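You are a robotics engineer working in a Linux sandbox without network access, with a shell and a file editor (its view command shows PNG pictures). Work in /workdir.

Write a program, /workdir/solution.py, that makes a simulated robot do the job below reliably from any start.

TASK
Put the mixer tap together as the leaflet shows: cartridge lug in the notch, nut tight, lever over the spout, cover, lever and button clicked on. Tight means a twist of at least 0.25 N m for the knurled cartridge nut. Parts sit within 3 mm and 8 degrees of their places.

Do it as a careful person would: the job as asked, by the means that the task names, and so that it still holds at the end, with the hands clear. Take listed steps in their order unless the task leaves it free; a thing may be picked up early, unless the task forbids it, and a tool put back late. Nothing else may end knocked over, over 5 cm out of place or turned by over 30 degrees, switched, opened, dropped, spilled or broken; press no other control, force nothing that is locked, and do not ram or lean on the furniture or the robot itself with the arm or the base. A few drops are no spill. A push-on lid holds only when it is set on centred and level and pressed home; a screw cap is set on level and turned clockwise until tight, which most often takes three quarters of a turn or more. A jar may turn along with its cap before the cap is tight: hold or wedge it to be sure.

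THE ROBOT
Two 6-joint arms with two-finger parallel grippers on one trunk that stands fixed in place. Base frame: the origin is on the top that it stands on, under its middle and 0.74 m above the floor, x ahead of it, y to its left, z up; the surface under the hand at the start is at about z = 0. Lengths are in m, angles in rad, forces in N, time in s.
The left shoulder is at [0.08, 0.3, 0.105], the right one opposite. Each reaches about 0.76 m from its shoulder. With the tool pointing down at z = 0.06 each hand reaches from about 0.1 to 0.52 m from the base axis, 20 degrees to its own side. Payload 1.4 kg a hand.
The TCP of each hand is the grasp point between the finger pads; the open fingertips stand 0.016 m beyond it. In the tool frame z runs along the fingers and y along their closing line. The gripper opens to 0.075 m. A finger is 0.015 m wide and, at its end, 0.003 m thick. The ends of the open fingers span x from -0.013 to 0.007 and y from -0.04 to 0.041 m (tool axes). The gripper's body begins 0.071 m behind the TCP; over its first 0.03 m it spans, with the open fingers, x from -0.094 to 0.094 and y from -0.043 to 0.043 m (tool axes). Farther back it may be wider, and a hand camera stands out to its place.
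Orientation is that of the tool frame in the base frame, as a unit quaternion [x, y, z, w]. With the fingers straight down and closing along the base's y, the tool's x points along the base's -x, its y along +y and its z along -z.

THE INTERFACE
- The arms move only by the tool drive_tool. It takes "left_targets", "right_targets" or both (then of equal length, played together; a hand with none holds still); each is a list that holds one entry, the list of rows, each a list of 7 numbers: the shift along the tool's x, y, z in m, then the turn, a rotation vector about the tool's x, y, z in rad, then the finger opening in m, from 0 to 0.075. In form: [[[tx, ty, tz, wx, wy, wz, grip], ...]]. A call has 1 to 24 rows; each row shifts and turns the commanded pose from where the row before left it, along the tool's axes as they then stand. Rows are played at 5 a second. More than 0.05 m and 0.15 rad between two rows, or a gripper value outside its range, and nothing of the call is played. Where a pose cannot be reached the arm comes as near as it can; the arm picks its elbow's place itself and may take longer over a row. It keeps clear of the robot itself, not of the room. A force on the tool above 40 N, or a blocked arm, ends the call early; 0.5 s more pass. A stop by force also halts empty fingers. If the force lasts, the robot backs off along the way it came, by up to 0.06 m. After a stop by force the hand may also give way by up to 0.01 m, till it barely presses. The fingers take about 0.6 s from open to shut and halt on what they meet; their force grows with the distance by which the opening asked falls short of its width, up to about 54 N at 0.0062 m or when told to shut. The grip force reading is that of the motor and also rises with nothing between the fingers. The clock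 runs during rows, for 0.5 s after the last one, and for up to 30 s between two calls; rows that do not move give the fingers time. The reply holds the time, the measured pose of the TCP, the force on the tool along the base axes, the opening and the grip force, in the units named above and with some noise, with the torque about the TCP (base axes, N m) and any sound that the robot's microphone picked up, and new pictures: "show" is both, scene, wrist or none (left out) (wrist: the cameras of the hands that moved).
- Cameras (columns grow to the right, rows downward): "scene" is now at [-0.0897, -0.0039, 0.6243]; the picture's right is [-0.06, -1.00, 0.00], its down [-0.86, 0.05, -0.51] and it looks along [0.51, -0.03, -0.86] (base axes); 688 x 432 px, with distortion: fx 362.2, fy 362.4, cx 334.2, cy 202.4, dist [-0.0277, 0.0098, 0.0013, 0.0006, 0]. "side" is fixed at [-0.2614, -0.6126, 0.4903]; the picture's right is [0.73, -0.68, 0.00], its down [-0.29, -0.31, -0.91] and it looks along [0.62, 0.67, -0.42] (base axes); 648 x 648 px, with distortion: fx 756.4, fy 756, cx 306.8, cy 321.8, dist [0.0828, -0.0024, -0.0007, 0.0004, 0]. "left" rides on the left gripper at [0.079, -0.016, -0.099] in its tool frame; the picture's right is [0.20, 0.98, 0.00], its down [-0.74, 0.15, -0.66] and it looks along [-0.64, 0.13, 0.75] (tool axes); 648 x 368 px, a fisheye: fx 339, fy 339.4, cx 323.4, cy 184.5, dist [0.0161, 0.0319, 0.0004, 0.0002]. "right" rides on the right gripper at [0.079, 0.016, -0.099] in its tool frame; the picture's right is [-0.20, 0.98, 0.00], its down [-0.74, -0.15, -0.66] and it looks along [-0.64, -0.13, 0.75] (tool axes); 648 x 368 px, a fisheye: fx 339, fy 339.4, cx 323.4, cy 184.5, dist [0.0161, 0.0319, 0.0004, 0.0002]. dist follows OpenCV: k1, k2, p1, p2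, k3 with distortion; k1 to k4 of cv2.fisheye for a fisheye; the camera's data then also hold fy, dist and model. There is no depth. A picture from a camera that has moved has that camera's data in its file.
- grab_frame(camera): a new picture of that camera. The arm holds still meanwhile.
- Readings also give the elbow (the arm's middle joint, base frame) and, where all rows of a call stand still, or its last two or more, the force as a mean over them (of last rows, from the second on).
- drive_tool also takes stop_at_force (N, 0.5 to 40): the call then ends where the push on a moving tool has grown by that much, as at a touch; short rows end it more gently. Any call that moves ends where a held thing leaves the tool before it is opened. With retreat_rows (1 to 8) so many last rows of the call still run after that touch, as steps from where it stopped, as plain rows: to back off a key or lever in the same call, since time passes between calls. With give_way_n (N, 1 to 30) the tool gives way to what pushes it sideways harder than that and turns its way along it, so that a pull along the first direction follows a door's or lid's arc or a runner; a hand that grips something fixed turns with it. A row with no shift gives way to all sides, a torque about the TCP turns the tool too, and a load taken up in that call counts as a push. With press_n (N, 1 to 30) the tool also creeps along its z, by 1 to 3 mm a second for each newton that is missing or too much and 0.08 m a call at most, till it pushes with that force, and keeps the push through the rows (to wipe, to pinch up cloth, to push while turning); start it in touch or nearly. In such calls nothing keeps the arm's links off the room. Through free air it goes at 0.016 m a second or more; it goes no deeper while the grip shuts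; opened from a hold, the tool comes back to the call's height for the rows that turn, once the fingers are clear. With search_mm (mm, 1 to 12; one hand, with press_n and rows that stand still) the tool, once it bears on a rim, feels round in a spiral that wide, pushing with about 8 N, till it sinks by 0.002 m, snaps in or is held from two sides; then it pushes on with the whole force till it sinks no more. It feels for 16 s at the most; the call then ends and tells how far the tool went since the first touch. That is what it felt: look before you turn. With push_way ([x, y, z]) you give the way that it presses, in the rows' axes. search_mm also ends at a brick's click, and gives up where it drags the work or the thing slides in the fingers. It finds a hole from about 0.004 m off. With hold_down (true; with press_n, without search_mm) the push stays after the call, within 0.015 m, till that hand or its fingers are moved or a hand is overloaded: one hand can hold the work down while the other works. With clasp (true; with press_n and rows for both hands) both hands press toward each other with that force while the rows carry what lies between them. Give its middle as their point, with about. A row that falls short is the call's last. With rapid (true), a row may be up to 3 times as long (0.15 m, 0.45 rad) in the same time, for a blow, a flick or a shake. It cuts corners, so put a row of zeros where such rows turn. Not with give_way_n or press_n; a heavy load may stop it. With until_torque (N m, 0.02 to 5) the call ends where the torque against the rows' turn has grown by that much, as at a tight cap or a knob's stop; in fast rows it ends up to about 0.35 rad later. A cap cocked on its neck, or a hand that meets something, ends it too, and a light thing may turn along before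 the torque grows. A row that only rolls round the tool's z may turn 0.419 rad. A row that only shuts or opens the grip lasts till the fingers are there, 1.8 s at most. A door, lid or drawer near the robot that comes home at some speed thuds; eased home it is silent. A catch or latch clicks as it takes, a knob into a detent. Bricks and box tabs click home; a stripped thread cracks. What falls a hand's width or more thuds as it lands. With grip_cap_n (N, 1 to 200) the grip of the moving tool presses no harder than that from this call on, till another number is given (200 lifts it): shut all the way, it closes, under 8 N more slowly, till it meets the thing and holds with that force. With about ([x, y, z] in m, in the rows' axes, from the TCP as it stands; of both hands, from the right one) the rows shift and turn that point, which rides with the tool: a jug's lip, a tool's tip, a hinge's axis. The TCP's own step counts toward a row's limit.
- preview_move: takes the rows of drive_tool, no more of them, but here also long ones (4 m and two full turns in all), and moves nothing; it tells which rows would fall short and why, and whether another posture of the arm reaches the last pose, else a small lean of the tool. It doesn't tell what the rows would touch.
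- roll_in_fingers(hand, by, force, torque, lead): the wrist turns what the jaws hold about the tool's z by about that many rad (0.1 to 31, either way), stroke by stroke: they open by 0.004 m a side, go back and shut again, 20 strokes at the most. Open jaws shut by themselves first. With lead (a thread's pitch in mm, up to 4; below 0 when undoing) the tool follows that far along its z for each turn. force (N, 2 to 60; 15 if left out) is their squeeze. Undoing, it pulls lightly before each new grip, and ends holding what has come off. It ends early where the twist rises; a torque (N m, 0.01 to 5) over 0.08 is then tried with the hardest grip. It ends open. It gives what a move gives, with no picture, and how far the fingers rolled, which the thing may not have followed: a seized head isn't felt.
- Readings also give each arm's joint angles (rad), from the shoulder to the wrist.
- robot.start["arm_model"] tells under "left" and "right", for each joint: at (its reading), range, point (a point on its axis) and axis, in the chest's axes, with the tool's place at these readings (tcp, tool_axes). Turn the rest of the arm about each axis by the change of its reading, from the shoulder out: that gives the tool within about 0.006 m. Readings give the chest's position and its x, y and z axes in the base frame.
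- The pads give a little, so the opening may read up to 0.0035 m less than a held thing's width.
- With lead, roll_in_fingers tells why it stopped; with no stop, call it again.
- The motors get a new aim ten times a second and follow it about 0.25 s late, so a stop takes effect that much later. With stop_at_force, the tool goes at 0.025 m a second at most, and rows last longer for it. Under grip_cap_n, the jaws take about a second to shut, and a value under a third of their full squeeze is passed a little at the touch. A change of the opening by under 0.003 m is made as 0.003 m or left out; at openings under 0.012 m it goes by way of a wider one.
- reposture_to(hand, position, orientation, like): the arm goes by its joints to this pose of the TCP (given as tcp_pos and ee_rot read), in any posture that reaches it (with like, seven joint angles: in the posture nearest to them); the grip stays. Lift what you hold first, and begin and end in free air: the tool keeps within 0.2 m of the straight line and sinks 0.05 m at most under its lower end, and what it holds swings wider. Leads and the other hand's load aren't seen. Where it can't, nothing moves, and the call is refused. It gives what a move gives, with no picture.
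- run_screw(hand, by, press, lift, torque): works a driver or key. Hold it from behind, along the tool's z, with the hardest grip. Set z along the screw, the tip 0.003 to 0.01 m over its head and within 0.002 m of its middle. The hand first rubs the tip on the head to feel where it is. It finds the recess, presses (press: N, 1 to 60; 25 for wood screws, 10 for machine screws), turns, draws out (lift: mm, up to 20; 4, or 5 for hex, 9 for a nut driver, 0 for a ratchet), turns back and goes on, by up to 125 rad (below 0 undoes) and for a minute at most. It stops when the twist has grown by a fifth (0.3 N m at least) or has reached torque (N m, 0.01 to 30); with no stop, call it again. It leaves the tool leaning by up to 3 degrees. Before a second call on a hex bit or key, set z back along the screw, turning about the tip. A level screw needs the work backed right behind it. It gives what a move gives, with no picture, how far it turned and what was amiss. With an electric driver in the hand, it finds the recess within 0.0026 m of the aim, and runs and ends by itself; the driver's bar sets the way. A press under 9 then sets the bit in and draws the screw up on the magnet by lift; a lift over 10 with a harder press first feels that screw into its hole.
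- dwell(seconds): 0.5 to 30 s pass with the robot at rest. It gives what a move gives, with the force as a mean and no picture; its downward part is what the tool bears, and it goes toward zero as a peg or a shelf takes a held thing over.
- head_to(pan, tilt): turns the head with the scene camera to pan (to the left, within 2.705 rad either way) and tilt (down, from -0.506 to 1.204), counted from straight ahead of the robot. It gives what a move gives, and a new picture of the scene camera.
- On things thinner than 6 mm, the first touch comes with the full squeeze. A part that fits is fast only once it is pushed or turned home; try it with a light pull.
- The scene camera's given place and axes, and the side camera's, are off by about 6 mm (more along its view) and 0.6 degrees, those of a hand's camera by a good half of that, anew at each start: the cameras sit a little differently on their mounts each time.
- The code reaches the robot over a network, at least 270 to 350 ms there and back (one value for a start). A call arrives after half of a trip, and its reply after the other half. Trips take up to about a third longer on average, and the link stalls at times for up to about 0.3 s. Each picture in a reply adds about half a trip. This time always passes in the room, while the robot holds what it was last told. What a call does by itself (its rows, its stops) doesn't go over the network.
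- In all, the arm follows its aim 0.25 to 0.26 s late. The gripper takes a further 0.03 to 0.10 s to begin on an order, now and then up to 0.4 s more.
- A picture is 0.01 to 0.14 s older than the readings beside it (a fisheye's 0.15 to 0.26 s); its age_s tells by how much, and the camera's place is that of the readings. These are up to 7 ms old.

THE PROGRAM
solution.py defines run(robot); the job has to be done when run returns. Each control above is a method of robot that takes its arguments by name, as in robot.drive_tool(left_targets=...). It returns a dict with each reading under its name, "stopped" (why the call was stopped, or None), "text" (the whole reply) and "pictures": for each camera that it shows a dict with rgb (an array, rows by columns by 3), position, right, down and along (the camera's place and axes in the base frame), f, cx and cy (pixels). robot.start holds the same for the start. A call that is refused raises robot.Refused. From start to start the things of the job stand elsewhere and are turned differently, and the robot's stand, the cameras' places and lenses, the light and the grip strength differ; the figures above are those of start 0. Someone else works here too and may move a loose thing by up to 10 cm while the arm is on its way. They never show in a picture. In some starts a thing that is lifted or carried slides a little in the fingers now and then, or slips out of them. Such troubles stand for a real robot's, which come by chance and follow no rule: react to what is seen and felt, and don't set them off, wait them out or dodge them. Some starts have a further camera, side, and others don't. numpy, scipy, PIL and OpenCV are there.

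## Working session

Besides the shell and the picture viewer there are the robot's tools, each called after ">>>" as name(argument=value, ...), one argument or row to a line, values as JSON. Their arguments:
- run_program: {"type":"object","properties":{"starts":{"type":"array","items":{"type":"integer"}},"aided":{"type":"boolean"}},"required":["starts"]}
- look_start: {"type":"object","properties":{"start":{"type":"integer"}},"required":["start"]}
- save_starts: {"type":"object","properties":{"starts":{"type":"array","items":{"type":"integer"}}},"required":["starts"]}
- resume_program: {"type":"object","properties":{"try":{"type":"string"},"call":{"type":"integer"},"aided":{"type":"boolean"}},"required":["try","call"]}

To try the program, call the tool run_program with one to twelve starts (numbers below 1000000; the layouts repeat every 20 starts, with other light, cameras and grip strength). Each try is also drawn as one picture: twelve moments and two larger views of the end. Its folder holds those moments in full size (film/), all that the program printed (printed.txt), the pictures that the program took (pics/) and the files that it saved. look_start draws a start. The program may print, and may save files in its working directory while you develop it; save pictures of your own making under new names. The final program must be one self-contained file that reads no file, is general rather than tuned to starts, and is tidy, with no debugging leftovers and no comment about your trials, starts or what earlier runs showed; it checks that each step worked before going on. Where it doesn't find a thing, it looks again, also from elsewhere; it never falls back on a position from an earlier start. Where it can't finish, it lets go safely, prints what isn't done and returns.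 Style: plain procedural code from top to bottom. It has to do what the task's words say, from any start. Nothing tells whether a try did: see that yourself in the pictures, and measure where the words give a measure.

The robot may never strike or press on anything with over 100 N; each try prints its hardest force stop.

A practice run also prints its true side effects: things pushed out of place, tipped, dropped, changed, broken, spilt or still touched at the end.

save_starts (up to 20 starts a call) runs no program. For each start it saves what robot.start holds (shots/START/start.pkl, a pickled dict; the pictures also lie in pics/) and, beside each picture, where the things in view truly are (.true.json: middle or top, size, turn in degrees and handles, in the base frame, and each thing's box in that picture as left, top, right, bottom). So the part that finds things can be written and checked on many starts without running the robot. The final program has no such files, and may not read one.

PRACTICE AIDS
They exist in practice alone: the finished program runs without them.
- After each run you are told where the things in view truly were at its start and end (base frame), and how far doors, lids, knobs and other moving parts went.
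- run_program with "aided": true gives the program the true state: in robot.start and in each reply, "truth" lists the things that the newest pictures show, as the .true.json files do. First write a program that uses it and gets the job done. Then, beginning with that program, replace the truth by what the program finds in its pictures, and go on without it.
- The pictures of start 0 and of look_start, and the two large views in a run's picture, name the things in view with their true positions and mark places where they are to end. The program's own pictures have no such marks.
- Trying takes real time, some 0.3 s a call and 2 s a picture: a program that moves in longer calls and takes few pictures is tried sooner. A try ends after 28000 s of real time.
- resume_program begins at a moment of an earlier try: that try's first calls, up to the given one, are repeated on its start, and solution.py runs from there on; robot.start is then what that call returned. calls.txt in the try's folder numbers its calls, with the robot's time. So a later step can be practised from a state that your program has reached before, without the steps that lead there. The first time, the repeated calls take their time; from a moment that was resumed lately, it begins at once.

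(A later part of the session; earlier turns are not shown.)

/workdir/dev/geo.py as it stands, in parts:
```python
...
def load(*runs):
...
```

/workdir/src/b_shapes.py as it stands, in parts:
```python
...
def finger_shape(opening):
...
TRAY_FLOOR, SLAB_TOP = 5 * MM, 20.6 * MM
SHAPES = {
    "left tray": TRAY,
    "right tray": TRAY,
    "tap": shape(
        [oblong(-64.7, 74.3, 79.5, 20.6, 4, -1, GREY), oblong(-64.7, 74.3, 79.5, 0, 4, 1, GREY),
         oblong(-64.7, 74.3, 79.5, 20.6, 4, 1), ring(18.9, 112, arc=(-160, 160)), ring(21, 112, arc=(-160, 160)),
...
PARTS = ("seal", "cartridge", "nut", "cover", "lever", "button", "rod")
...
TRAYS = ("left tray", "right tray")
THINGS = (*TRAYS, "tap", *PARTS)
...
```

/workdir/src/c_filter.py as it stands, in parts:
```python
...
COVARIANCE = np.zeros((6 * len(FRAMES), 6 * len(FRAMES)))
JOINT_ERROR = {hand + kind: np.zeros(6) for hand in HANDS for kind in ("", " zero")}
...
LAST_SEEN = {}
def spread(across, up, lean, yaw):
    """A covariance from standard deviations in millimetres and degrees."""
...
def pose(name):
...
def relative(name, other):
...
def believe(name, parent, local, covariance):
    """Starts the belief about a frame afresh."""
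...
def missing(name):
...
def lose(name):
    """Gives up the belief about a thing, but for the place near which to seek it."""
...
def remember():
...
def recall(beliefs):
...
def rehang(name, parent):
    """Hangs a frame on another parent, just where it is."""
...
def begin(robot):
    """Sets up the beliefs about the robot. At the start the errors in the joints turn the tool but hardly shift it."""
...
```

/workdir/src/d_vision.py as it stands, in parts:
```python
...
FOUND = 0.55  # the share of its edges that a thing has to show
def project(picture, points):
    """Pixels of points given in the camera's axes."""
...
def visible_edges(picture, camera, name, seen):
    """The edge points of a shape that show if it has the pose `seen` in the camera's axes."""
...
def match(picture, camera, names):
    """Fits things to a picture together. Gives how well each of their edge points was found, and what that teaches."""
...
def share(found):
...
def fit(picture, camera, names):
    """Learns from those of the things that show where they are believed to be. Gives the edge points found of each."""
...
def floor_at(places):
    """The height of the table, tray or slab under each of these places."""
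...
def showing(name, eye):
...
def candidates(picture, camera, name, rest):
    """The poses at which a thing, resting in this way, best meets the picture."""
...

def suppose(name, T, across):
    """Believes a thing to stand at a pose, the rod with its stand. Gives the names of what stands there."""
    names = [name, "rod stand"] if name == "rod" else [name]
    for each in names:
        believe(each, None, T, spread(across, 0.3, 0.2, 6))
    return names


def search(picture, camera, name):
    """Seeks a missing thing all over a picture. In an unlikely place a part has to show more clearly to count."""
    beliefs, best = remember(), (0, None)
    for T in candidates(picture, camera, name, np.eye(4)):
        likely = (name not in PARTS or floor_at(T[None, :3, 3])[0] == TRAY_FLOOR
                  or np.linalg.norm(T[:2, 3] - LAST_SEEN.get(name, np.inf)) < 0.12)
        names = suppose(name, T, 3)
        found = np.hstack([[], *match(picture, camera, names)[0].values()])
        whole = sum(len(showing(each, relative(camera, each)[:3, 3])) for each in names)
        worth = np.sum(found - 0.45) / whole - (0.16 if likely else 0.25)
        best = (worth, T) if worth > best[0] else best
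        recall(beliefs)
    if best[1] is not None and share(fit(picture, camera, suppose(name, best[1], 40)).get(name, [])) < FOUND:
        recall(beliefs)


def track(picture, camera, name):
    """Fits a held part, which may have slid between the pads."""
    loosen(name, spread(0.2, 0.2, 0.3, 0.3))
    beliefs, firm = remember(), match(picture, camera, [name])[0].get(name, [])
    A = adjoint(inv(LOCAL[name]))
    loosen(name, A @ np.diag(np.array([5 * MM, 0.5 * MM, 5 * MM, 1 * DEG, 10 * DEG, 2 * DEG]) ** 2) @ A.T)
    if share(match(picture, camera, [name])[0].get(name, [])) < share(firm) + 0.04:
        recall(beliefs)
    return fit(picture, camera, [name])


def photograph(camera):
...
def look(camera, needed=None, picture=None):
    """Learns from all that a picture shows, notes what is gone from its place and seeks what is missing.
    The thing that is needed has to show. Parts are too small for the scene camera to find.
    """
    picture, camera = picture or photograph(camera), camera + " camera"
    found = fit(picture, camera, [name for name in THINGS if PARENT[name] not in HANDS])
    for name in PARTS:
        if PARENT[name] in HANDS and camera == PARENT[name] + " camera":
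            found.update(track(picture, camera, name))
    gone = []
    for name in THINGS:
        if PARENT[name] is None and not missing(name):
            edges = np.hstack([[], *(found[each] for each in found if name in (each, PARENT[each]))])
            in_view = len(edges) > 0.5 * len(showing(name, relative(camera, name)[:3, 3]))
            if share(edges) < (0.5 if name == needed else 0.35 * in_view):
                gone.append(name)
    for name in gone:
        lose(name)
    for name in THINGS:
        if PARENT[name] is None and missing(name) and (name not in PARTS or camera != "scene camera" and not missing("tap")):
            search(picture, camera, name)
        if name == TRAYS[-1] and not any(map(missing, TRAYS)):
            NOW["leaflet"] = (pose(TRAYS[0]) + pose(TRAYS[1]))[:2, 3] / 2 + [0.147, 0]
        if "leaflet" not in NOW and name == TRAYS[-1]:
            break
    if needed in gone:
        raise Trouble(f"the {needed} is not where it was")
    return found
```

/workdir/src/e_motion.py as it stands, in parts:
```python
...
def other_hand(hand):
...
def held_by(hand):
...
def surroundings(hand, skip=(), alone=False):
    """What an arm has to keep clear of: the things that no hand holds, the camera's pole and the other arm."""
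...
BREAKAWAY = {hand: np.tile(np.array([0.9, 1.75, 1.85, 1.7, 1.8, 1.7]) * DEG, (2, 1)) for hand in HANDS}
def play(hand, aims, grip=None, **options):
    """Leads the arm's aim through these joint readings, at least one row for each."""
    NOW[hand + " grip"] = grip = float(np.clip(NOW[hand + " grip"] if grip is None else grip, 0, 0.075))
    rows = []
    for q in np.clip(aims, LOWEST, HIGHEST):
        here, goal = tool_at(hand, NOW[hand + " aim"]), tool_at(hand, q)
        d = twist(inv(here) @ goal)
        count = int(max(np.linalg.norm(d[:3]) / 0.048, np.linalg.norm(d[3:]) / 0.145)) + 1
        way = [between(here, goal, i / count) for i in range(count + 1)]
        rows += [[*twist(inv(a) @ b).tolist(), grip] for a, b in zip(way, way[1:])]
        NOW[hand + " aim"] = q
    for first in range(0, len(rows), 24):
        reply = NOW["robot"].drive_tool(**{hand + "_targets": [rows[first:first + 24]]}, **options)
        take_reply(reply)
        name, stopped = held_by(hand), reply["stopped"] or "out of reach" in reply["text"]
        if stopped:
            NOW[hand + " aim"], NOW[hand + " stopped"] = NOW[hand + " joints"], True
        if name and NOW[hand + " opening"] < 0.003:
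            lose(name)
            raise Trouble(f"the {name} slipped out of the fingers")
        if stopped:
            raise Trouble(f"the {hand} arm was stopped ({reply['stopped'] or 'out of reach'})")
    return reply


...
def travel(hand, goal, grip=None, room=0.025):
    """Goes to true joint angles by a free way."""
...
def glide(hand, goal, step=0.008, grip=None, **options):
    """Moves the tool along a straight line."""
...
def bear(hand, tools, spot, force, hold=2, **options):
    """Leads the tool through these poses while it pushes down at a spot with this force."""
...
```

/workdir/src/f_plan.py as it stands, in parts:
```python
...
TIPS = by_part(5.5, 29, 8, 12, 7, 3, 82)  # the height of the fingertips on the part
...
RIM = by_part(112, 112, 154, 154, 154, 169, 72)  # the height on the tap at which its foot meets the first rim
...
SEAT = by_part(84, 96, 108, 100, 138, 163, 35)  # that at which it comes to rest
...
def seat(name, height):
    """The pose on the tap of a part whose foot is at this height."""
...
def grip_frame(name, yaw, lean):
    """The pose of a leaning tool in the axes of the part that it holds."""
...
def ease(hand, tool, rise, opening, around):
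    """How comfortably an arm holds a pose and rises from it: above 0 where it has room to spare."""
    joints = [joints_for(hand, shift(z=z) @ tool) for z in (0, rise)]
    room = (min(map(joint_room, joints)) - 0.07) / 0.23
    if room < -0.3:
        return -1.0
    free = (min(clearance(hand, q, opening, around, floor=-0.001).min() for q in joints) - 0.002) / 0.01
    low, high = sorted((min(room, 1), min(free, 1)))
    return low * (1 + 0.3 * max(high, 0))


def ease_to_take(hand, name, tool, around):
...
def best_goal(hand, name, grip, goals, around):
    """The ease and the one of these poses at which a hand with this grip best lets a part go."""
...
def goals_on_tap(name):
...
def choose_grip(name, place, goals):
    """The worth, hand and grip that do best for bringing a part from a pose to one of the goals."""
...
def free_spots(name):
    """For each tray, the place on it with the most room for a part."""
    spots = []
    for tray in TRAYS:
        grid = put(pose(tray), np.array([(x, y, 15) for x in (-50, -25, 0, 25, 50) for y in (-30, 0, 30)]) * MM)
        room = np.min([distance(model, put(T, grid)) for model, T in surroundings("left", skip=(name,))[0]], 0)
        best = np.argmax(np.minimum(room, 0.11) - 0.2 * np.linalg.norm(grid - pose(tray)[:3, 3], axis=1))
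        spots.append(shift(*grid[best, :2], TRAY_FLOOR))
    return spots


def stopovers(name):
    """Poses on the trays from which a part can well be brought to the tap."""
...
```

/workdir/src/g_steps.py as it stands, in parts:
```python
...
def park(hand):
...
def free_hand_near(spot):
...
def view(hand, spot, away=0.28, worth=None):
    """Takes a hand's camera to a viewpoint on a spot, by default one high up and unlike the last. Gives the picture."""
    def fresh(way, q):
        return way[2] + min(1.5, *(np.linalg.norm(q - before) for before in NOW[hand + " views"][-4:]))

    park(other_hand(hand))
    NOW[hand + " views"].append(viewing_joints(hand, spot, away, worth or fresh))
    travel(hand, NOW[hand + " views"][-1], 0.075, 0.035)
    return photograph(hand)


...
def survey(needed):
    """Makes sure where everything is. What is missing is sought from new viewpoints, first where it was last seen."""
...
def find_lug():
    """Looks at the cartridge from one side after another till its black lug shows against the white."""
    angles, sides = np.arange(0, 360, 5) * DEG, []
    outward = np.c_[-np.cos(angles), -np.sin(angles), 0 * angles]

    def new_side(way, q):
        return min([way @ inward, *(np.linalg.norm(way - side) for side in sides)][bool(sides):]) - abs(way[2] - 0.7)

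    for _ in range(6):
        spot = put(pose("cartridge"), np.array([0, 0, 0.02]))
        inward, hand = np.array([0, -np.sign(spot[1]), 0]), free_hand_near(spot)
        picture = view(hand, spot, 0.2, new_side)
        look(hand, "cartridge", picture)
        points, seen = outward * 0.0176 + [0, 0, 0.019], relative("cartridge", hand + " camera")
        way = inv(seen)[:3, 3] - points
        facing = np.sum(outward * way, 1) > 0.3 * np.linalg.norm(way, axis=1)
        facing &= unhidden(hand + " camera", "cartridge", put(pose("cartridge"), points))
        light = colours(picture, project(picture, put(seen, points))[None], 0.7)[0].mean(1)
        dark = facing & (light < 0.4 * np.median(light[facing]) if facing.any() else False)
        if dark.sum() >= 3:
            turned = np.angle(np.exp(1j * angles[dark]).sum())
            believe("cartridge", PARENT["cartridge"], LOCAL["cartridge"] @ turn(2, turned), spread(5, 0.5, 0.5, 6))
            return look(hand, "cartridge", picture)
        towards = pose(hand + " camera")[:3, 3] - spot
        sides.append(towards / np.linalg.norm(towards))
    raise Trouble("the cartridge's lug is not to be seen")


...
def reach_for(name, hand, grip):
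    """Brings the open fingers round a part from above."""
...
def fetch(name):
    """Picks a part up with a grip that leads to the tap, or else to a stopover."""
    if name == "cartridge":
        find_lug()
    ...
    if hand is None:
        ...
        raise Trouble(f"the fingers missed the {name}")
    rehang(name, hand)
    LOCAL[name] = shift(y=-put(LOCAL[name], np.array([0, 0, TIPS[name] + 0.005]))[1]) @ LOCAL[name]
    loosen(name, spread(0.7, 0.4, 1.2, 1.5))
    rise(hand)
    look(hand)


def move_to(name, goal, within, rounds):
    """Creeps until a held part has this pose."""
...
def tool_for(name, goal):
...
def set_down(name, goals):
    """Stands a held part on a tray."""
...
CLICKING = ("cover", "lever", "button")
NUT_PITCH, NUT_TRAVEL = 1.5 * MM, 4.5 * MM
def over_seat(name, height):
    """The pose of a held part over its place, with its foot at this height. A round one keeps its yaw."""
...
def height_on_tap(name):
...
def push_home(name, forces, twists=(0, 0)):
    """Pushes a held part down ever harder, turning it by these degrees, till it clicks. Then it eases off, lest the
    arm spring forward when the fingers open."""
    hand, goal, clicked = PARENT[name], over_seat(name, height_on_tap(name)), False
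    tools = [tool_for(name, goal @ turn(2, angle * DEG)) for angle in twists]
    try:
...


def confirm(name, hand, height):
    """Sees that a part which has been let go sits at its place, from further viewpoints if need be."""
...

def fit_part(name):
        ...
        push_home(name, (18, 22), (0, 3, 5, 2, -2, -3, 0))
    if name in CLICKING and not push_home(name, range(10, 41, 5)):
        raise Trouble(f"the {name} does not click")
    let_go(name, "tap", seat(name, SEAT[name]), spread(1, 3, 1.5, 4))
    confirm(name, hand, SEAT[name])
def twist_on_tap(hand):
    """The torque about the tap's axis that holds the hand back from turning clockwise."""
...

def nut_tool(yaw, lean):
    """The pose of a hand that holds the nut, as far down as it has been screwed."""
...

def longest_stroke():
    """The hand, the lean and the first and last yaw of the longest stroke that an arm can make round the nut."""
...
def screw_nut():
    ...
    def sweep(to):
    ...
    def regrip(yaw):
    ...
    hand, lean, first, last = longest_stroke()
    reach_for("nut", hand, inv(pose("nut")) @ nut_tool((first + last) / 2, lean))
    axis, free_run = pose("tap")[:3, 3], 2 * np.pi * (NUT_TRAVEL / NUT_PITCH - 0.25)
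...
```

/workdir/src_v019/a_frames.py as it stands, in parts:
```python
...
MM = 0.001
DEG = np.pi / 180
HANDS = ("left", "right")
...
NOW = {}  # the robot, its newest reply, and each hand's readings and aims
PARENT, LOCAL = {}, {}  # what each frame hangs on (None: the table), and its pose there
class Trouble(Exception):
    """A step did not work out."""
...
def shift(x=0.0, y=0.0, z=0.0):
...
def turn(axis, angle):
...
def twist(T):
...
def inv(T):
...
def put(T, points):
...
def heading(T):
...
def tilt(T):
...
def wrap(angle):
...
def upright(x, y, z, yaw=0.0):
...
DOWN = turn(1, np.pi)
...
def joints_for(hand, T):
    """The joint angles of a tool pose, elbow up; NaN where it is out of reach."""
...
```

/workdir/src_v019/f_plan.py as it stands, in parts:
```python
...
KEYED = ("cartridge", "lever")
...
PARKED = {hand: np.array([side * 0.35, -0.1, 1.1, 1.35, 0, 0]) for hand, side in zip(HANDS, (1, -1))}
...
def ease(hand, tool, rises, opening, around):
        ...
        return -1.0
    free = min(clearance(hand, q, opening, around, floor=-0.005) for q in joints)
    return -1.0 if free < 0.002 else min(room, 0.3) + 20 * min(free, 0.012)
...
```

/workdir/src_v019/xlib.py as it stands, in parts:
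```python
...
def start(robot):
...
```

```bash
cd /workdir; cat > dev/ed.py <<'E'
def sub(path,old,new):
    path='/workdir/src/'+path; s=open(path).read(); assert s.count(old)==1,(path,old,s.count(old)); open(path,'w').write(s.replace(old,new))
def span(path,start,end,new):
    path='/workdir/src/'+path; s=open(path).read(); a=s.index(start); b=s.index(end,a) if end else len(s); open(path,'w').write(s[:a]+new+s[b:])
E
python3 - <<'E'
exec(open('/workdir/dev/ed.py').read())
span('d_vision.py','def suppose(','def track(','''def suppose(name, T, across):
    """Believes a thing to stand at a pose, the rod with its stand, or to perch on the tap. Gives what stands there."""
    if T[2, 3] > 1.5 * SLAB_TOP:
        believe(name, "tap", inv(pose("tap")) @ T, spread(2, 3, 7, 10))
        return [name]
    names = [name, "rod stand"] if name == "rod" else [name]
    for each in names:
        believe(each, None, T, spread(across, 0.3, 0.2, 6))
    return names


def search(picture, camera, name):
    """Seeks a missing thing all over a picture. In an unlikely place a part has to show more clearly to count."""
    def near_last_seen(T):
        return np.linalg.norm(T[:2, 3] - LAST_SEEN.get(name, np.inf)) < 0.12

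    beliefs, best, poses = remember(), (0, None), candidates(picture, camera, name, np.eye(4))
    if name in PARTS and near_last_seen(pose("tap")):
        poses += [pose("tap") @ seat(name, height) for height in np.arange(SEAT[name], RIM[name] + 0.002, 0.005)]
    for T in poses:
        likely = name not in PARTS or near_last_seen(T) or floor_at(T[None, :3, 3])[0] == TRAY_FLOOR
        names = suppose(name, T, 3)
        found = np.hstack([[], *match(picture, camera, names)[0].values()])
        whole = sum(len(showing(each, relative(camera, each)[:3, 3])) for each in names)
        worth = np.sum(found - 0.45) / whole - (0.16 if likely else 0.25)
        best = (worth, T) if worth > best[0] else best
        recall(beliefs)
    if best[1] is not None and share(fit(picture, camera, suppose(name, best[1], 40)).get(name, [])) < FOUND:
        recall(beliefs)


''')
span('d_vision.py','''    for name in THINGS:
        if PARENT[name] is None and missing(name) and (name not in PARTS''','    if needed in gone:','''    for name in filter(missing, TRAYS):
        search(picture, camera, name)
    if not any(map(missing, TRAYS)):
        NOW["leaflet"] = (pose(TRAYS[0]) + pose(TRAYS[1]))[:2, 3] / 2 + [0.147, 0]
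    if "leaflet" in NOW and missing("tap"):
        search(picture, camera, "tap")
    if camera != "scene camera" and not missing("tap"):
        for name in filter(missing, PARTS):
            search(picture, camera, name)
''')
sub('f_plan.py','floor=-0.001','floor=-0.005')
sub('f_plan.py','''    """For each tray, the place on it with the most room for a part."""
    spots = []
''','''    """For each tray, the place on it with the most room for a part; for the rod, its stand."""
    if name == "rod":
        return [pose("rod stand")]
    spots = []
''')
span('g_steps.py','    def new_side(','        picture = view(hand, spot, 0.2','''    def new_side(way, q):
        return min(np.linalg.norm(way - side) for side in sides or [(0, np.sign(spot[1]), 0)]) - abs(way[2] - 0.7)

    for _ in range(6):
        spot = put(pose("cartridge"), np.array([0, 0, 0.02]))
        hand = free_hand_near(spot)
''')
sub('g_steps.py','''    look(hand)
    glide(hand, tool_for(name, shift(z=0.003) @ goal))
''','''    look(hand)
    move_to(name, shift(z=0.045) @ goal, 1.0 * MM, 4)
    glide(hand, tool_for(name, shift(z=0.003) @ goal))
''')
span('g_steps.py','def confirm(','    park(other_hand(hand))\n    travel(hand, joints_for(hand, tool_for(name, shift(z=RIM','''def sits_right(name, height):
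    miss = np.abs(twist(inv(seat(name, height)) @ relative(name, "tap")))
    return miss[:3].max() < 0.0025 and tilt(LOCAL[name]) < 6 * DEG and (name not in KEYED or miss[5] < 7 * DEG)


def confirm(name, hand, height):
    """Sees that a part which has been let go sits at its place, from further viewpoints if need be."""
    for attempt in range(4):
        picture = view(hand, put(pose(name), np.array([0, 0, TIPS[name]])), 0.22) if attempt else photograph(hand)
        found = look(hand, picture=picture)
        if missing("tap"):
            survey(name)
        elif share(found.get(name, [])) > FOUND:
            if not sits_right(name, height):
                raise Trouble(f"the {name} does not sit right")
            return
    lose(name)
    raise Trouble(f"the {name} is not on the tap")


def fit_part(name):
    """Brings a part from wherever it is to its place on the tap."""
    survey(name)
    if PARENT[name] == "tap" and sits_right(name, SEAT[name]) and (name not in CLICKING or NOW.get("clicked") == name):
        return confirm(name, free_hand_near(pose("tap")[:3, 3]), SEAT[name])
    if PARENT[name] not in HANDS:
        fetch(name)
    hand = PARENT[name]
    comfort, goal = best_goal(hand, name, inv(LOCAL[name]), goals_on_tap(name), surroundings(hand, alone=True))
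    if comfort < -0.25:
        set_down(name, stopovers(name) or goals_on_tap(name))
        raise Trouble(f"no grip on the {name} leads to the tap")
''')
sub('g_steps.py','''    if name in CLICKING and not push_home(name, range(10, 41, 5)):
        raise Trouble(f"the {name} does not click")
''','''    if name in CLICKING:
        push_home(name, range(10, 41, 5))
        if NOW.get("clicked") != name:
            raise Trouble(f"the {name} does not click")
''')
span('g_steps.py','    hand, goal, clicked = PARENT[name]','def sits_right','''    hand, goal = PARENT[name], over_seat(name, height_on_tap(name))
    tools = [tool_for(name, goal @ turn(2, angle * DEG)) for angle in twists]
    try:
        for force in forces:
            bear(hand, tools, goal[:3, 3], force)
            if NOW.get("clicked") == name:
                break
    finally:
        bear(hand, tools[-1:], goal[:3, 3], force / 2, hold=0)
        bear(hand, tools[-1:], goal[:3, 3], 0)


''')
sub('e_motion.py','''        if stopped:
            NOW[hand + " aim"], NOW''','''        if "snap" in reply["text"]:
            NOW["clicked"] = name
        if stopped:
            NOW[hand + " aim"], NOW''')
sub('g_steps.py','''    rehang(name, hand)
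''','''    rehang(name, hand)
    NOW["clicked"] = None
''')
span('g_steps.py','def nut_tool(','def longest_stroke','''def nut_seat():
    """The pose of the nut on the tap, as far down as it has been screwed."""
    return seat("nut", SEAT["nut"] - min(NUT_PITCH * NOW["nut turned"] / (2 * np.pi), NUT_TRAVEL))


def nut_tool(yaw, lean):
    return shift(*(pose("tap") @ nut_seat())[:3, 3]) @ grip_frame("nut", yaw, lean)


''')
span('g_steps.py','    reach_for("nut", hand','        else:\n            twists','''    around = surroundings(hand, skip=("nut",), alone=True)
    tool = max((nut_tool(yaw, lean) for yaw in np.linspace(first, last, 9)), key=lambda T: ease_to_take(hand, "nut", T, around))
    reach_for("nut", hand, inv(pose("nut")) @ tool)
    axis, free_run = pose("tap")[:3, 3], 2 * np.pi * (NUT_TRAVEL / NUT_PITCH - 0.25)
    running, tight = True, False
    while not tight:
        if NOW["nut turned"] > 2 * free_run:
            raise Trouble("the nut does not get tight")
        believe("nut", "tap", nut_seat(), spread(0.5, 1.5, 0.5, 1))
        yaw = start = regrip(first)
        if running and NOW["nut turned"] < free_run - 0.3:
            try:
                bear(hand, sweep(max(last, yaw - free_run + NOW["nut turned"])), axis, 1.5, hold=0, until_torque=0.6)
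            except Trouble:
                running = False
''')
E
cat > src/dbg.py <<'E'


# ================================================================ DEV ONLY
import pickle, time, os, functools, traceback
np.set_printoptions(precision=2, suppress=True, linewidth=220)
TRUE_NAME={'tap':'tap body','seal':'seal plate','cartridge':'tap cartridge','rod':'waste rod','nut':'knurled cartridge nut','cover':'dome cover','lever':'tap lever','button':'lever button','left tray':'green cartridge tray','right tray':'green lever tray'}
DBG=dict(calls=0,truth={},log=[],pics=0,t0=time.time(),draw=True,save=True,file=None,depth=0)
def say(*a,loud=False):
    s=' '.join(map(str,a))
    if DBG['file']: DBG['file'].write(f"c{DBG['calls']} "+'  '*DBG['depth']+s+'\n'); DBG['file'].flush()
    if loud or DBG.get('loud'): print(f"c{DBG['calls']}",s)
def true_pose(name,truth=None):
    t=(truth or DBG['truth'])[TRUE_NAME[name]]; yaw=np.radians(t['yaw']-90); c=np.array(t['centre']); c[2]=t['foot_top_z'][0]
    return upright(*c,yaw)@shift({'tap':-0.0243,'lever':-0.0325,'cartridge':0.0015}.get(name,0))
class Spy:
    def __init__(s,robot): s.r=robot; s.start=robot.start; s.Refused=robot.Refused; s.note(robot.start)
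    def note(s,r):
        DBG['fresh']=[t['name'] for t in r.get('truth') or []]
        for t in r.get('truth') or []: DBG['truth'][t['name']]=t
    def __getattr__(s,n):
        def f(**k):
            try: r=getattr(s.r,n)(**k)
            except s.Refused as e: say('REFUSED',n,str(e)[:200],loud=True); raise
            DBG['calls']+=1; s.note(r)
            extra=[l for l in r['text'].split('\n') if l.strip() and not l.startswith(('left_','right_','chest','head','time_s')) and 'joints allow' not in l]
            if extra and n not in('grab_frame','head_to'): say('!',n,' | '.join(extra)[:260],loud=not('snap' in extra[0] or 'torque grew' in extra[0]))
            DBG['log'].append(dict(n=n,call=DBG['calls'],k=k,r={a:b for a,b in r.items() if a!='pictures'},aim={h:NOW.get(h+' aim') for h in HANDS}))
            return r
        return f
def state():
    import copy
    return copy.deepcopy(dict(NOW={k:v for k,v in NOW.items() if k not in('robot','reply')},COVARIANCE=COVARIANCE,PARENT=PARENT,LOCAL=LOCAL,JOINT_ERROR=JOINT_ERROR,BREAKAWAY=BREAKAWAY,LAST_SEEN=LAST_SEEN,calls=DBG['calls'],truth=DBG['truth'],fresh=DBG.get('fresh'),reply={k:v for k,v in NOW['reply'].items() if k!='pictures'}))
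def checkpoint(tag):
    if not DBG['save']: return
    pickle.dump(state(),open(f'cp_{DBG["calls"]}.pkl','wb')); pickle.dump(DBG['log'],open('log.pkl','wb'))
    say(f"== {tag}: sim {NOW['reply']['time_s']:.0f}s real {time.time()-DBG['t0']:.0f}s cpu {time.process_time():.0f}s pics {DBG['pics']}",loud=tag=='end')
def restore(s,robot=None):
    import copy
    s=pickle.load(open(s,'rb')) if isinstance(s,str) else copy.deepcopy(s)
    NOW.clear(); NOW.update(s['NOW']); NOW['robot']=robot; NOW['reply']=s['reply']; COVARIANCE[:]=s['COVARIANCE']
    for k in ('PARENT','LOCAL','JOINT_ERROR','BREAKAWAY','LAST_SEEN'): globals()[k].clear(); globals()[k].update(s.get(k,{}))
    DBG['calls']=s['calls']; DBG['truth']=s['truth']; DBG['fresh']=s.get('fresh') or []
    for h in HANDS: SHAPES[h+' fingers']=finger_shape(NOW[h+' opening'])
def drawing(picture,camera,names,scale=1.5):
    im=cv2.resize(picture['rgb'][:,:,::-1],None,fx=scale,fy=scale,interpolation=cv2.INTER_CUBIC)
    for n in names:
        if missing(n): continue
        seen=relative(n,camera+' camera'); rows=visible_edges(picture,camera+' camera',n,seen)
        for u in project(picture,put(seen,rows[:,:3])): cv2.circle(im,tuple((((u+0.5)*scale-0.5)*16).astype(int).tolist()),14,(255,0,255),-1,cv2.LINE_AA,4)
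    return im[::-1,::-1].copy() if camera in HANDS else im
def mmdeg(d): return np.r_[d[:3]/MM,d[3:]/DEG]
def sds(C): return mmdeg(np.sqrt(np.abs(np.diag(C))))
def err(name):
    if name not in TRUE_NAME or TRUE_NAME[name] not in DBG.get('fresh',()) or missing(name): return ''
    T=true_pose(name); P=pose(name)
    return f" e{((P-T)[:3,3]/MM).round(1)}"+(f" y{wrap(heading(P)-heading(T))/DEG:.0f}" if name in(*KEYED,'tap') else '')+f" t{tilt(P)/DEG:.0f}/{DBG['truth'][TRUE_NAME[name]]['tilt']}"
def where(name): return 'missing' if missing(name) else f"{pose(name)[:3,3].round(3).tolist()} yaw {heading(pose(name))/DEG:.0f} tilt {tilt(pose(name))/DEG:.0f}"
def from_truth(robot):
    for n in TRUE_NAME:
        T=true_pose(n)
        if 'tray' in n: T=upright(*T[:2,3],0)
        believe(n,None,T,spread(1,0.2,0.1,1) if n not in PARTS else spread(1,0.3,0.2,2))
    believe('rod stand',None,LOCAL['rod'].copy(),spread(1,0.3,0.2,2)); NOW["leaflet"]=(pose(TRAYS[0])+pose(TRAYS[1]))[:2,3]/2+[0.147,0]
def rel(name):
    d=mmdeg(twist(relative(name,'tap'))); h=PARENT[name] if PARENT[name] in HANDS else 'left'; r=NOW['reply']
    return f"rel {d[:3].round(1)} tilt {tilt(relative(name,'tap'))/DEG:.1f} yaw {heading(relative(name,'tap'))/DEG:.1f} F {r.get(h+'_wrist_force')} w {r.get(h+'_gripper_width')}"
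def around(name):
    def deco(g):
        f=globals()[name]; globals()[name]=lambda *a,**k: g(f,*a,**k)
    return deco
@around('look')
def _(f,camera,needed=None,picture=None):
    picture=picture or photograph(camera); k=DBG['pics']; DBG['pics']+=1; before=state(); out={}; t=time.process_time()
    if DBG['save']:
        os.makedirs('dbg',exist_ok=True)
        pickle.dump(dict(state=before,camera=camera,needed=needed,picture={a:b for a,b in picture.items() if isinstance(a,str)}),open(f'dbg/{k:03d}.pkl','wb'))
    try: out=f(camera,needed,picture); return out
    finally:
        if DBG['save']: cv2.imwrite(f'dbg/{k:03d}.jpg',drawing(picture,camera,THINGS))
        say(f'pic {k} {camera} {time.process_time()-t:.1f}s:','|'.join(f'{n[:7]} {share(s):.2f}/{len(s)}{err(n) if n in(needed,DBG.get("part")) else ""}' for n,s in out.items()))
@around('search')
def _(f,picture,camera,name):
    f(picture,camera,name)
    if not missing(name): say('found',name,where(name),err(name),loud=name in LAST_SEEN)
@around('lose')
def _(f,name): say('LOSE',name,where(name),'pic',DBG['pics']-1,loud=True); f(name)
@around('track')
def _(f,picture,camera,name):
    before=LOCAL[name]; out=f(picture,camera,name); d=mmdeg(twist(LOCAL[name]@inv(before))); d[:3]=(LOCAL[name]-before)[:3,3]/MM
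    if np.abs(d[:3]).max()>2 or np.abs(d[3:]).max()>3 or share(out.get(name,[]))<FOUND: say('SLID',name,d.round(1),f'{share(out.get(name,[])):.2f} pic',DBG['pics']-1,loud=True)
    return out
def _step(n):
    @around(n)
    def _(f,*a,**k):
        if n in('fit_part','screw_nut','calibrate','clear_hands'): DBG['part']=a[0] if a else 'nut'; checkpoint(n+str(a))
        say(n,*[x for x in a if isinstance(x,(str,float,int))]); DBG['depth']+=1
        try: out=f(*a,**k)
        except Trouble as e:
            if DBG['depth']==1: say('TROUBLE',n,*a[:1],e,loud=True)
            raise
        finally: DBG['depth']-=1
        if n in('line_up','lower','push_home','confirm'): say('->',rel(a[0]))
        if n=='find_lug': say('->',where('cartridge'))
        if n=='screw_nut': say('nut turns',round(NOW['nut turned']/2/np.pi,2),'twist',DBG.get('twist'),loud=True)
        return out
for n in('fit_part','screw_nut','calibrate','clear_hands','fetch','find_lug','set_down','line_up','lower','push_home','confirm','back_off'): _step(n)
@around('reach_for')
def _(f,name,hand,grip):
    T=pose(name)@grip; say('grip',name,hand,f'lean {np.arccos(-T[2,2])/DEG:.0f} yaw {np.arctan2(-T[1,0],-T[0,0])/DEG:.0f}'); f(name,hand,grip)
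@around('longest_stroke')
def _(f): o=f(); say('stroke',o[0],np.array(o[1:])/DEG); return o
@around('bear')
def _(f,hand,tools,spot,force,**k):
    try: return f(hand,tools,spot,force,**k)
    finally:
        if held_by(hand): say('bear',force,len(tools),rel(held_by(hand)))
        else: DBG['twist']=round(twist_on_tap(hand),2); say('turn',len(tools),f"{NOW['nut turned']/2/np.pi:.2f}",f'yaw {heading(pose(hand)@DOWN)/DEG:.1f} twist',DBG['twist'])
@around('run')
def _(f,robot):
    DBG['file']=open('log.txt','w')
    try: (globals().get('main') or f)(Spy(robot))
    finally: checkpoint('end')
E
cat > dev/env.py <<'E'
import glob,sys
sys.path.insert(0,'/workdir/dev')
exec(''.join(open(f).read() for f in sorted(glob.glob('/workdir/src/[a-z]_*.py')))+open('/workdir/src/dbg.py').read())
from sheet import tile
DBG['save']=False
class Fake:
    Refused=KeyError
    def __init__(s,n):
        import json
        s.start=pickle.load(open(f'/workdir/shots/{n}/start.pkl','rb'))
        s.start['truth']=[t for c in('left','right','side','scene') for t in json.load(open(f'/workdir/shots/{n}/pics/000_{c}.true.json'))['things']]
def fresh(n):
    NOW.clear(); COVARIANCE[:]=0; PARENT.clear(); LOCAL.clear(); LAST_SEEN.clear(); DBG['truth']={}
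    for k in JOINT_ERROR: JOINT_ERROR[k][:]=0
    r=Spy(Fake(n)); begin(r); return r
E
rm src/x[1-9].py src/xlib.py
cat > dev/det6.py <<'E'
exec(open("/workdir/dev/env.py").read())
for n in map(int,sys.argv[1].split(',')):
    r=fresh(n); t=time.time(); look('scene',picture=r.start['pictures']['scene'])
    print(n,*[f'{k}:{err(k)}' for k in (*TRAYS,'tap')],f'{time.time()-t:.1f}s')
E
python3 dev/det6.py 0,1,2,3,4,5,6,7,8,9 > /tmp/a.txt & python3 dev/det6.py 10,11,12,13,14,15,16,17,18,19; wait; cat /tmp/a.txt
```

```text
10 left tray: e[7.5 3.2 0.1] t0/0 right tray: e[9.8 4.  0.1] t0/0 tap: e[ 9.2  3.1 -0.1] y1 t0/0 3.5s
11 left tray: e[3.  4.  0.1] t0/0 right tray: e[3.3 7.5 0. ] t0/0 tap: e[ 2.5  5.4 -0.1] y0 t0/0 3.9s
12 left tray: e[ 2.4 -0.4  0. ] t0/0 right tray: e[4.3 2.1 0. ] t0/0 tap: e[ 3.6  1.4 -0.1] y1 t0/0 4.0s
13 left tray: e[-3.2  2.   0.1] t0/0 right tray: e[-2.2  3.7  0. ] t0/0 tap: e[-2.5  2.8 -0.1] y-0 t0/0 3.4s
14 left tray: e[2.  4.3 0. ] t0/0 right tray: e[3.8 6.6 0.1] t0/0 tap: e[ 3.2  6.2 -0.1] y0 t0/0 3.6s
15 left tray: e[12.4 -3.3  0. ] t0/0 right tray: e[13.2 -0.4  0. ] t0/0 tap: e[12.6 -1.6 -0.1] y-1 t0/0 3.2s
16 left tray: e[ 1.8 -0.8  0. ] t0/0 right tray: e[ 8.7  1.2 -0. ] t0/0 tap: e[ 4.6  0.5 -0. ] y0 t0/0 3.2s
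17 left tray: e[-7.9  2.3  0. ] t0/0 right tray: e[-1.9  4.4  0. ] t0/0 tap: e[-4.7  4.1 -0. ] y1 t0/0 3.5s
18 left tray: e[-3.   7.2 -0. ] t0/0 right tray: e[ 3.8  4.9 -0. ] t0/0 tap: e[1.7 6.8 0.1] y0 t0/0 3.8s
19 left tray: e[-2.1 10.8  0.1] t0/0 right tray: e[ 0.9 11.8  0.1] t0/0 tap: e[-0.2 10.5 -0.1] y1 t0/0 4.0s
0 left tray: e[-5.5  2.4  0. ] t0/0 right tray: e[-5.   3.5  0. ] t0/0 tap: e[-5.2  2.2 -0.1] y0 t0/0 3.9s
1 left tray: e[-1.1  2.7 -0. ] t0/0 right tray: e[-1.3  4.5 -0. ] t0/0 tap: e[0.3 3.5 0.1] y-0 t0/0 3.9s
2 left tray: e[ 8.1 -1.   0.1] t0/0 right tray: e[4.2 1.1 0. ] t0/0 tap: e[ 6.8 -0.6 -0.1] y-1 t0/0 3.4s
3 left tray: e[-1.5  3.9  0. ] t0/0 right tray: e[2.  4.8 0. ] t0/0 tap: e[ 1.1  4.  -0.1] y0 t0/0 3.8s
4 left tray: e[ 6.5 -9.4  0. ] t0/0 right tray: e[ 3.3 -7.6  0. ] t0/0 tap: e[ 5.5 -8.6 -0.1] y-1 t0/0 3.7s
5 left tray: e[ 3.6  6.9 -0. ] t0/0 right tray: e[10.7  3.6 -0. ] t0/0 tap: e[8.3 5.5 0.1] y-0 t0/0 3.8s
6 left tray: e[  5.6 -11.1   0. ] t0/0 right tray: e[ 1.1 -8.6  0.1] t0/0 tap: e[ 2.8 -8.6 -0.1] y-0 t0/0 3.8s
7 left tray: e[ 0.3  8.7 -0. ] t0/0 right tray: e[-8.6  4.2  0. ] t0/0 tap: e[-3.7  3.4  0. ] y-0 t0/0 3.8s
8 left tray: e[-6.9 -7.7  0. ] t0/0 right tray: e[ 0.4 -6.8 -0. ] t0/0 tap: e[-3.3 -6.5  0. ] y1 t0/0 3.6s
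9 left tray: e[-3.1 -2.7  0. ] t0/0 right tray: e[ 1.1 -2.1 -0. ] t0/0 tap: e[ 0.5 -1.9  0. ] y0 t0/0 3.4s
```

```bash
cd /workdir; cat > dev/plan1.py <<'E'
exec(open("/workdir/dev/env.py").read())
def desc(name,place,hand,grip):
    T=place@grip; return f"{hand[0]}{np.arccos(-T[2,2])/DEG:.0f}"
for n in map(int,sys.argv[1].split(',')):
    r=fresh(n); from_truth(r); t=time.time(); line=f'{n}: '
    for h in HANDS: NOW[h+' joints']=PARKED[h].copy()
    for name in PARTS:
        w,hand,grip=choose_grip(name,pose(name),goals_on_tap(name))
        if hand is None:
            S=stopovers(name); w2,hand,grip=choose_grip(name,pose(name),S); line+=f'[stop {len(S)} {w2:.2f} '
            c,goal=best_goal(hand,name,grip,S,surroundings(hand,skip=(name,),alone=True)); line+=f'{desc(name,pose(name),hand,grip)} to {goal[:2,3]} {heading(goal)/DEG:.0f}] '
            believe(name,None,goal,0); w,hand,grip=choose_grip(name,pose(name),goals_on_tap(name))
        line+=f'{name[:3]} {desc(name,pose(name),hand,grip)} {w:.2f} | '
        believe(name,'tap',seat(name,SEAT[name]),0)
        if name=='nut':
            NOW['nut turned']=0; o=longest_stroke(); line+=f'stroke {o[0][0]}{o[1]/DEG:.0f} {(o[2]-o[3])/DEG:.0f} | '
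    print(line,f'{time.time()-t:.0f}s',flush=True)
E
python3 dev/plan1.py 0,1,2,3,4,5,6,7,8,9 > /tmp/a.txt 2>&1 & python3 dev/plan1.py 10,11,12,13,14,15,16,17,18,19; wait; cat /tmp/a.txt
```

```text
10: sea l20 1.05 | car l25 1.96 | nut l30 1.57 | stroke r15 145 | cov r20 0.96 | [stop 15 2.26 r10 to [ 0.4  -0.23] -90] lev r25 1.99 | but r25 1.12 | rod r25 1.99 |  8s
11: sea l10 1.12 | car l20 0.69 | nut r30 1.57 | stroke l15 165 | cov r20 0.97 | lev r25 1.99 | but r25 1.13 | rod r25 1.99 |  4s
12: sea l15 1.09 | car l25 1.99 | nut l25 1.66 | stroke r15 185 | cov r15 1.05 | lev l45 1.64 | but r20 1.14 | rod r25 1.99 |  4s
13: sea l20 1.06 | car l30 1.89 | nut l30 1.57 | stroke l25 135 | cov r25 0.88 | lev r30 1.91 | but r30 1.08 | rod r30 1.23 |  3s
14: sea l15 1.09 | car l30 1.91 | nut l25 1.66 | stroke r15 185 | cov r15 1.05 | lev l35 1.82 | but r20 1.14 | rod r25 1.43 |  4s
15: sea l15 1.08 | car l30 1.22 | nut l25 1.62 | stroke r15 170 | cov r20 0.97 | lev r30 1.91 | but r25 1.13 | rod r25 1.81 |  4s
16: sea r10 1.14 | car l45 1.55 | nut r20 1.71 | stroke r15 200 | cov r15 1.05 | lev r25 1.99 | but r20 1.14 | rod r20 2.03 |  4s
17: sea r15 1.10 | car l30 1.91 | nut l25 1.61 | stroke r15 160 | cov r20 0.97 | lev r25 1.99 | but r25 1.13 | rod r30 1.62 |  4s
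18: sea l10 1.12 | car l20 0.77 | nut l25 1.61 | stroke r15 180 | cov r15 1.00 | lev r25 1.99 | but r20 1.14 | rod r25 1.99 |  4s
19: sea l15 1.08 | car l35 1.82 | nut l25 1.66 | stroke l15 130 | cov r20 0.95 | lev r30 1.91 | but r25 1.11 | rod r30 1.27 |  4s
0: sea l10 1.13 | car l20 0.87 | nut l20 1.67 | stroke l15 180 | cov r20 0.97 | lev r25 1.99 | but r25 1.13 | rod r25 1.99 |  4s
1: sea l10 1.13 | car l20 1.21 | nut l25 1.66 | stroke l15 180 | cov r20 0.97 | lev r30 1.91 | but r20 1.13 | rod r25 1.81 |  4s
2: sea l10 1.11 | car l30 1.37 | nut l25 1.66 | stroke l15 160 | cov r20 0.97 | lev r25 1.99 | but r25 1.13 | rod r30 1.78 |  4s
3: sea l10 1.12 | car l20 2.08 | nut l25 1.66 | stroke r15 190 | cov r15 1.05 | [stop 14 2.26 r10 to [ 0.3  -0.23] -90] lev r25 1.99 | but r20 1.14 | rod r25 1.99 |  9s
4: sea r25 1.02 | car l35 1.74 | nut l30 1.54 | stroke r20 130 | cov r25 0.89 | lev r30 1.91 | but r25 1.09 | rod r30 1.44 |  3s
5: sea l15 1.07 | car l25 1.99 | nut l25 1.63 | stroke r15 135 | cov r20 0.96 | [stop 14 2.26 r10 to [ 0.37 -0.23] -90] lev r35 1.82 | but r25 1.11 | rod r35 1.74 |  8s
6: sea l10 1.13 | car l20 2.08 | nut l20 1.68 | stroke l15 185 | cov r15 0.99 | lev l45 1.64 | but r20 1.14 | rod r20 2.06 |  4s
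7: sea r10 1.12 | car r30 1.91 | nut r25 1.66 | stroke r15 165 | cov r20 0.97 | [stop 14 2.26 r10 to [ 0.4  -0.33] 90] lev r30 1.91 | but r25 1.13 | rod r35 1.75 |  8s
8: sea l10 1.13 | car l25 1.63 | nut l20 1.70 | stroke l15 190 | cov r20 0.96 | lev l25 1.99 | but r25 1.12 | rod r25 1.27 |  4s
9: sea l10 1.11 | car l20 2.02 | nut l25 1.66 | stroke r15 195 | cov r15 1.05 | lev l35 1.82 | but r20 1.15 | rod r30 1.83 |  5s
```

```bash
cd /workdir && ls -la src && cat build.sh && wc -l src/*.py
```

```text
total 104
drwxr-xr-x 2 agent agent  4096 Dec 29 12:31 .
drwxr-xr-x 9 agent agent  4096 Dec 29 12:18 ..
-rw-r--r-- 1 agent agent  4678 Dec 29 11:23 a_frames.py
-rw-r--r-- 1 agent agent  9079 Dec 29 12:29 b_shapes.py
-rw-r--r-- 1 agent agent  6715 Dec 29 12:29 c_filter.py
-rw-r--r-- 1 agent agent 17746 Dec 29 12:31 d_vision.py
-rw-r--r-- 1 agent agent  8030 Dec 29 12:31 dbg.py
-rw-r--r-- 1 agent agent 11480 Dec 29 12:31 e_motion.py
-rw-r--r-- 1 agent agent  5767 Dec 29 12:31 f_plan.py
-rw-r--r-- 1 agent agent 17335 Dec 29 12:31 g_steps.py
#!/bin/bash
# build.sh exp.py -> solution.py with the dev layer
cd /workdir/src; cat [a-z]_*.py dbg.py "$@" > /workdir/solution.py
  151 src/a_frames.py
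  153 src/b_shapes.py
  169 src/c_filter.py
  340 src/d_vision.py
  122 src/dbg.py
  236 src/e_motion.py
  122 src/f_plan.py
  421 src/g_steps.py
 1714 total
```

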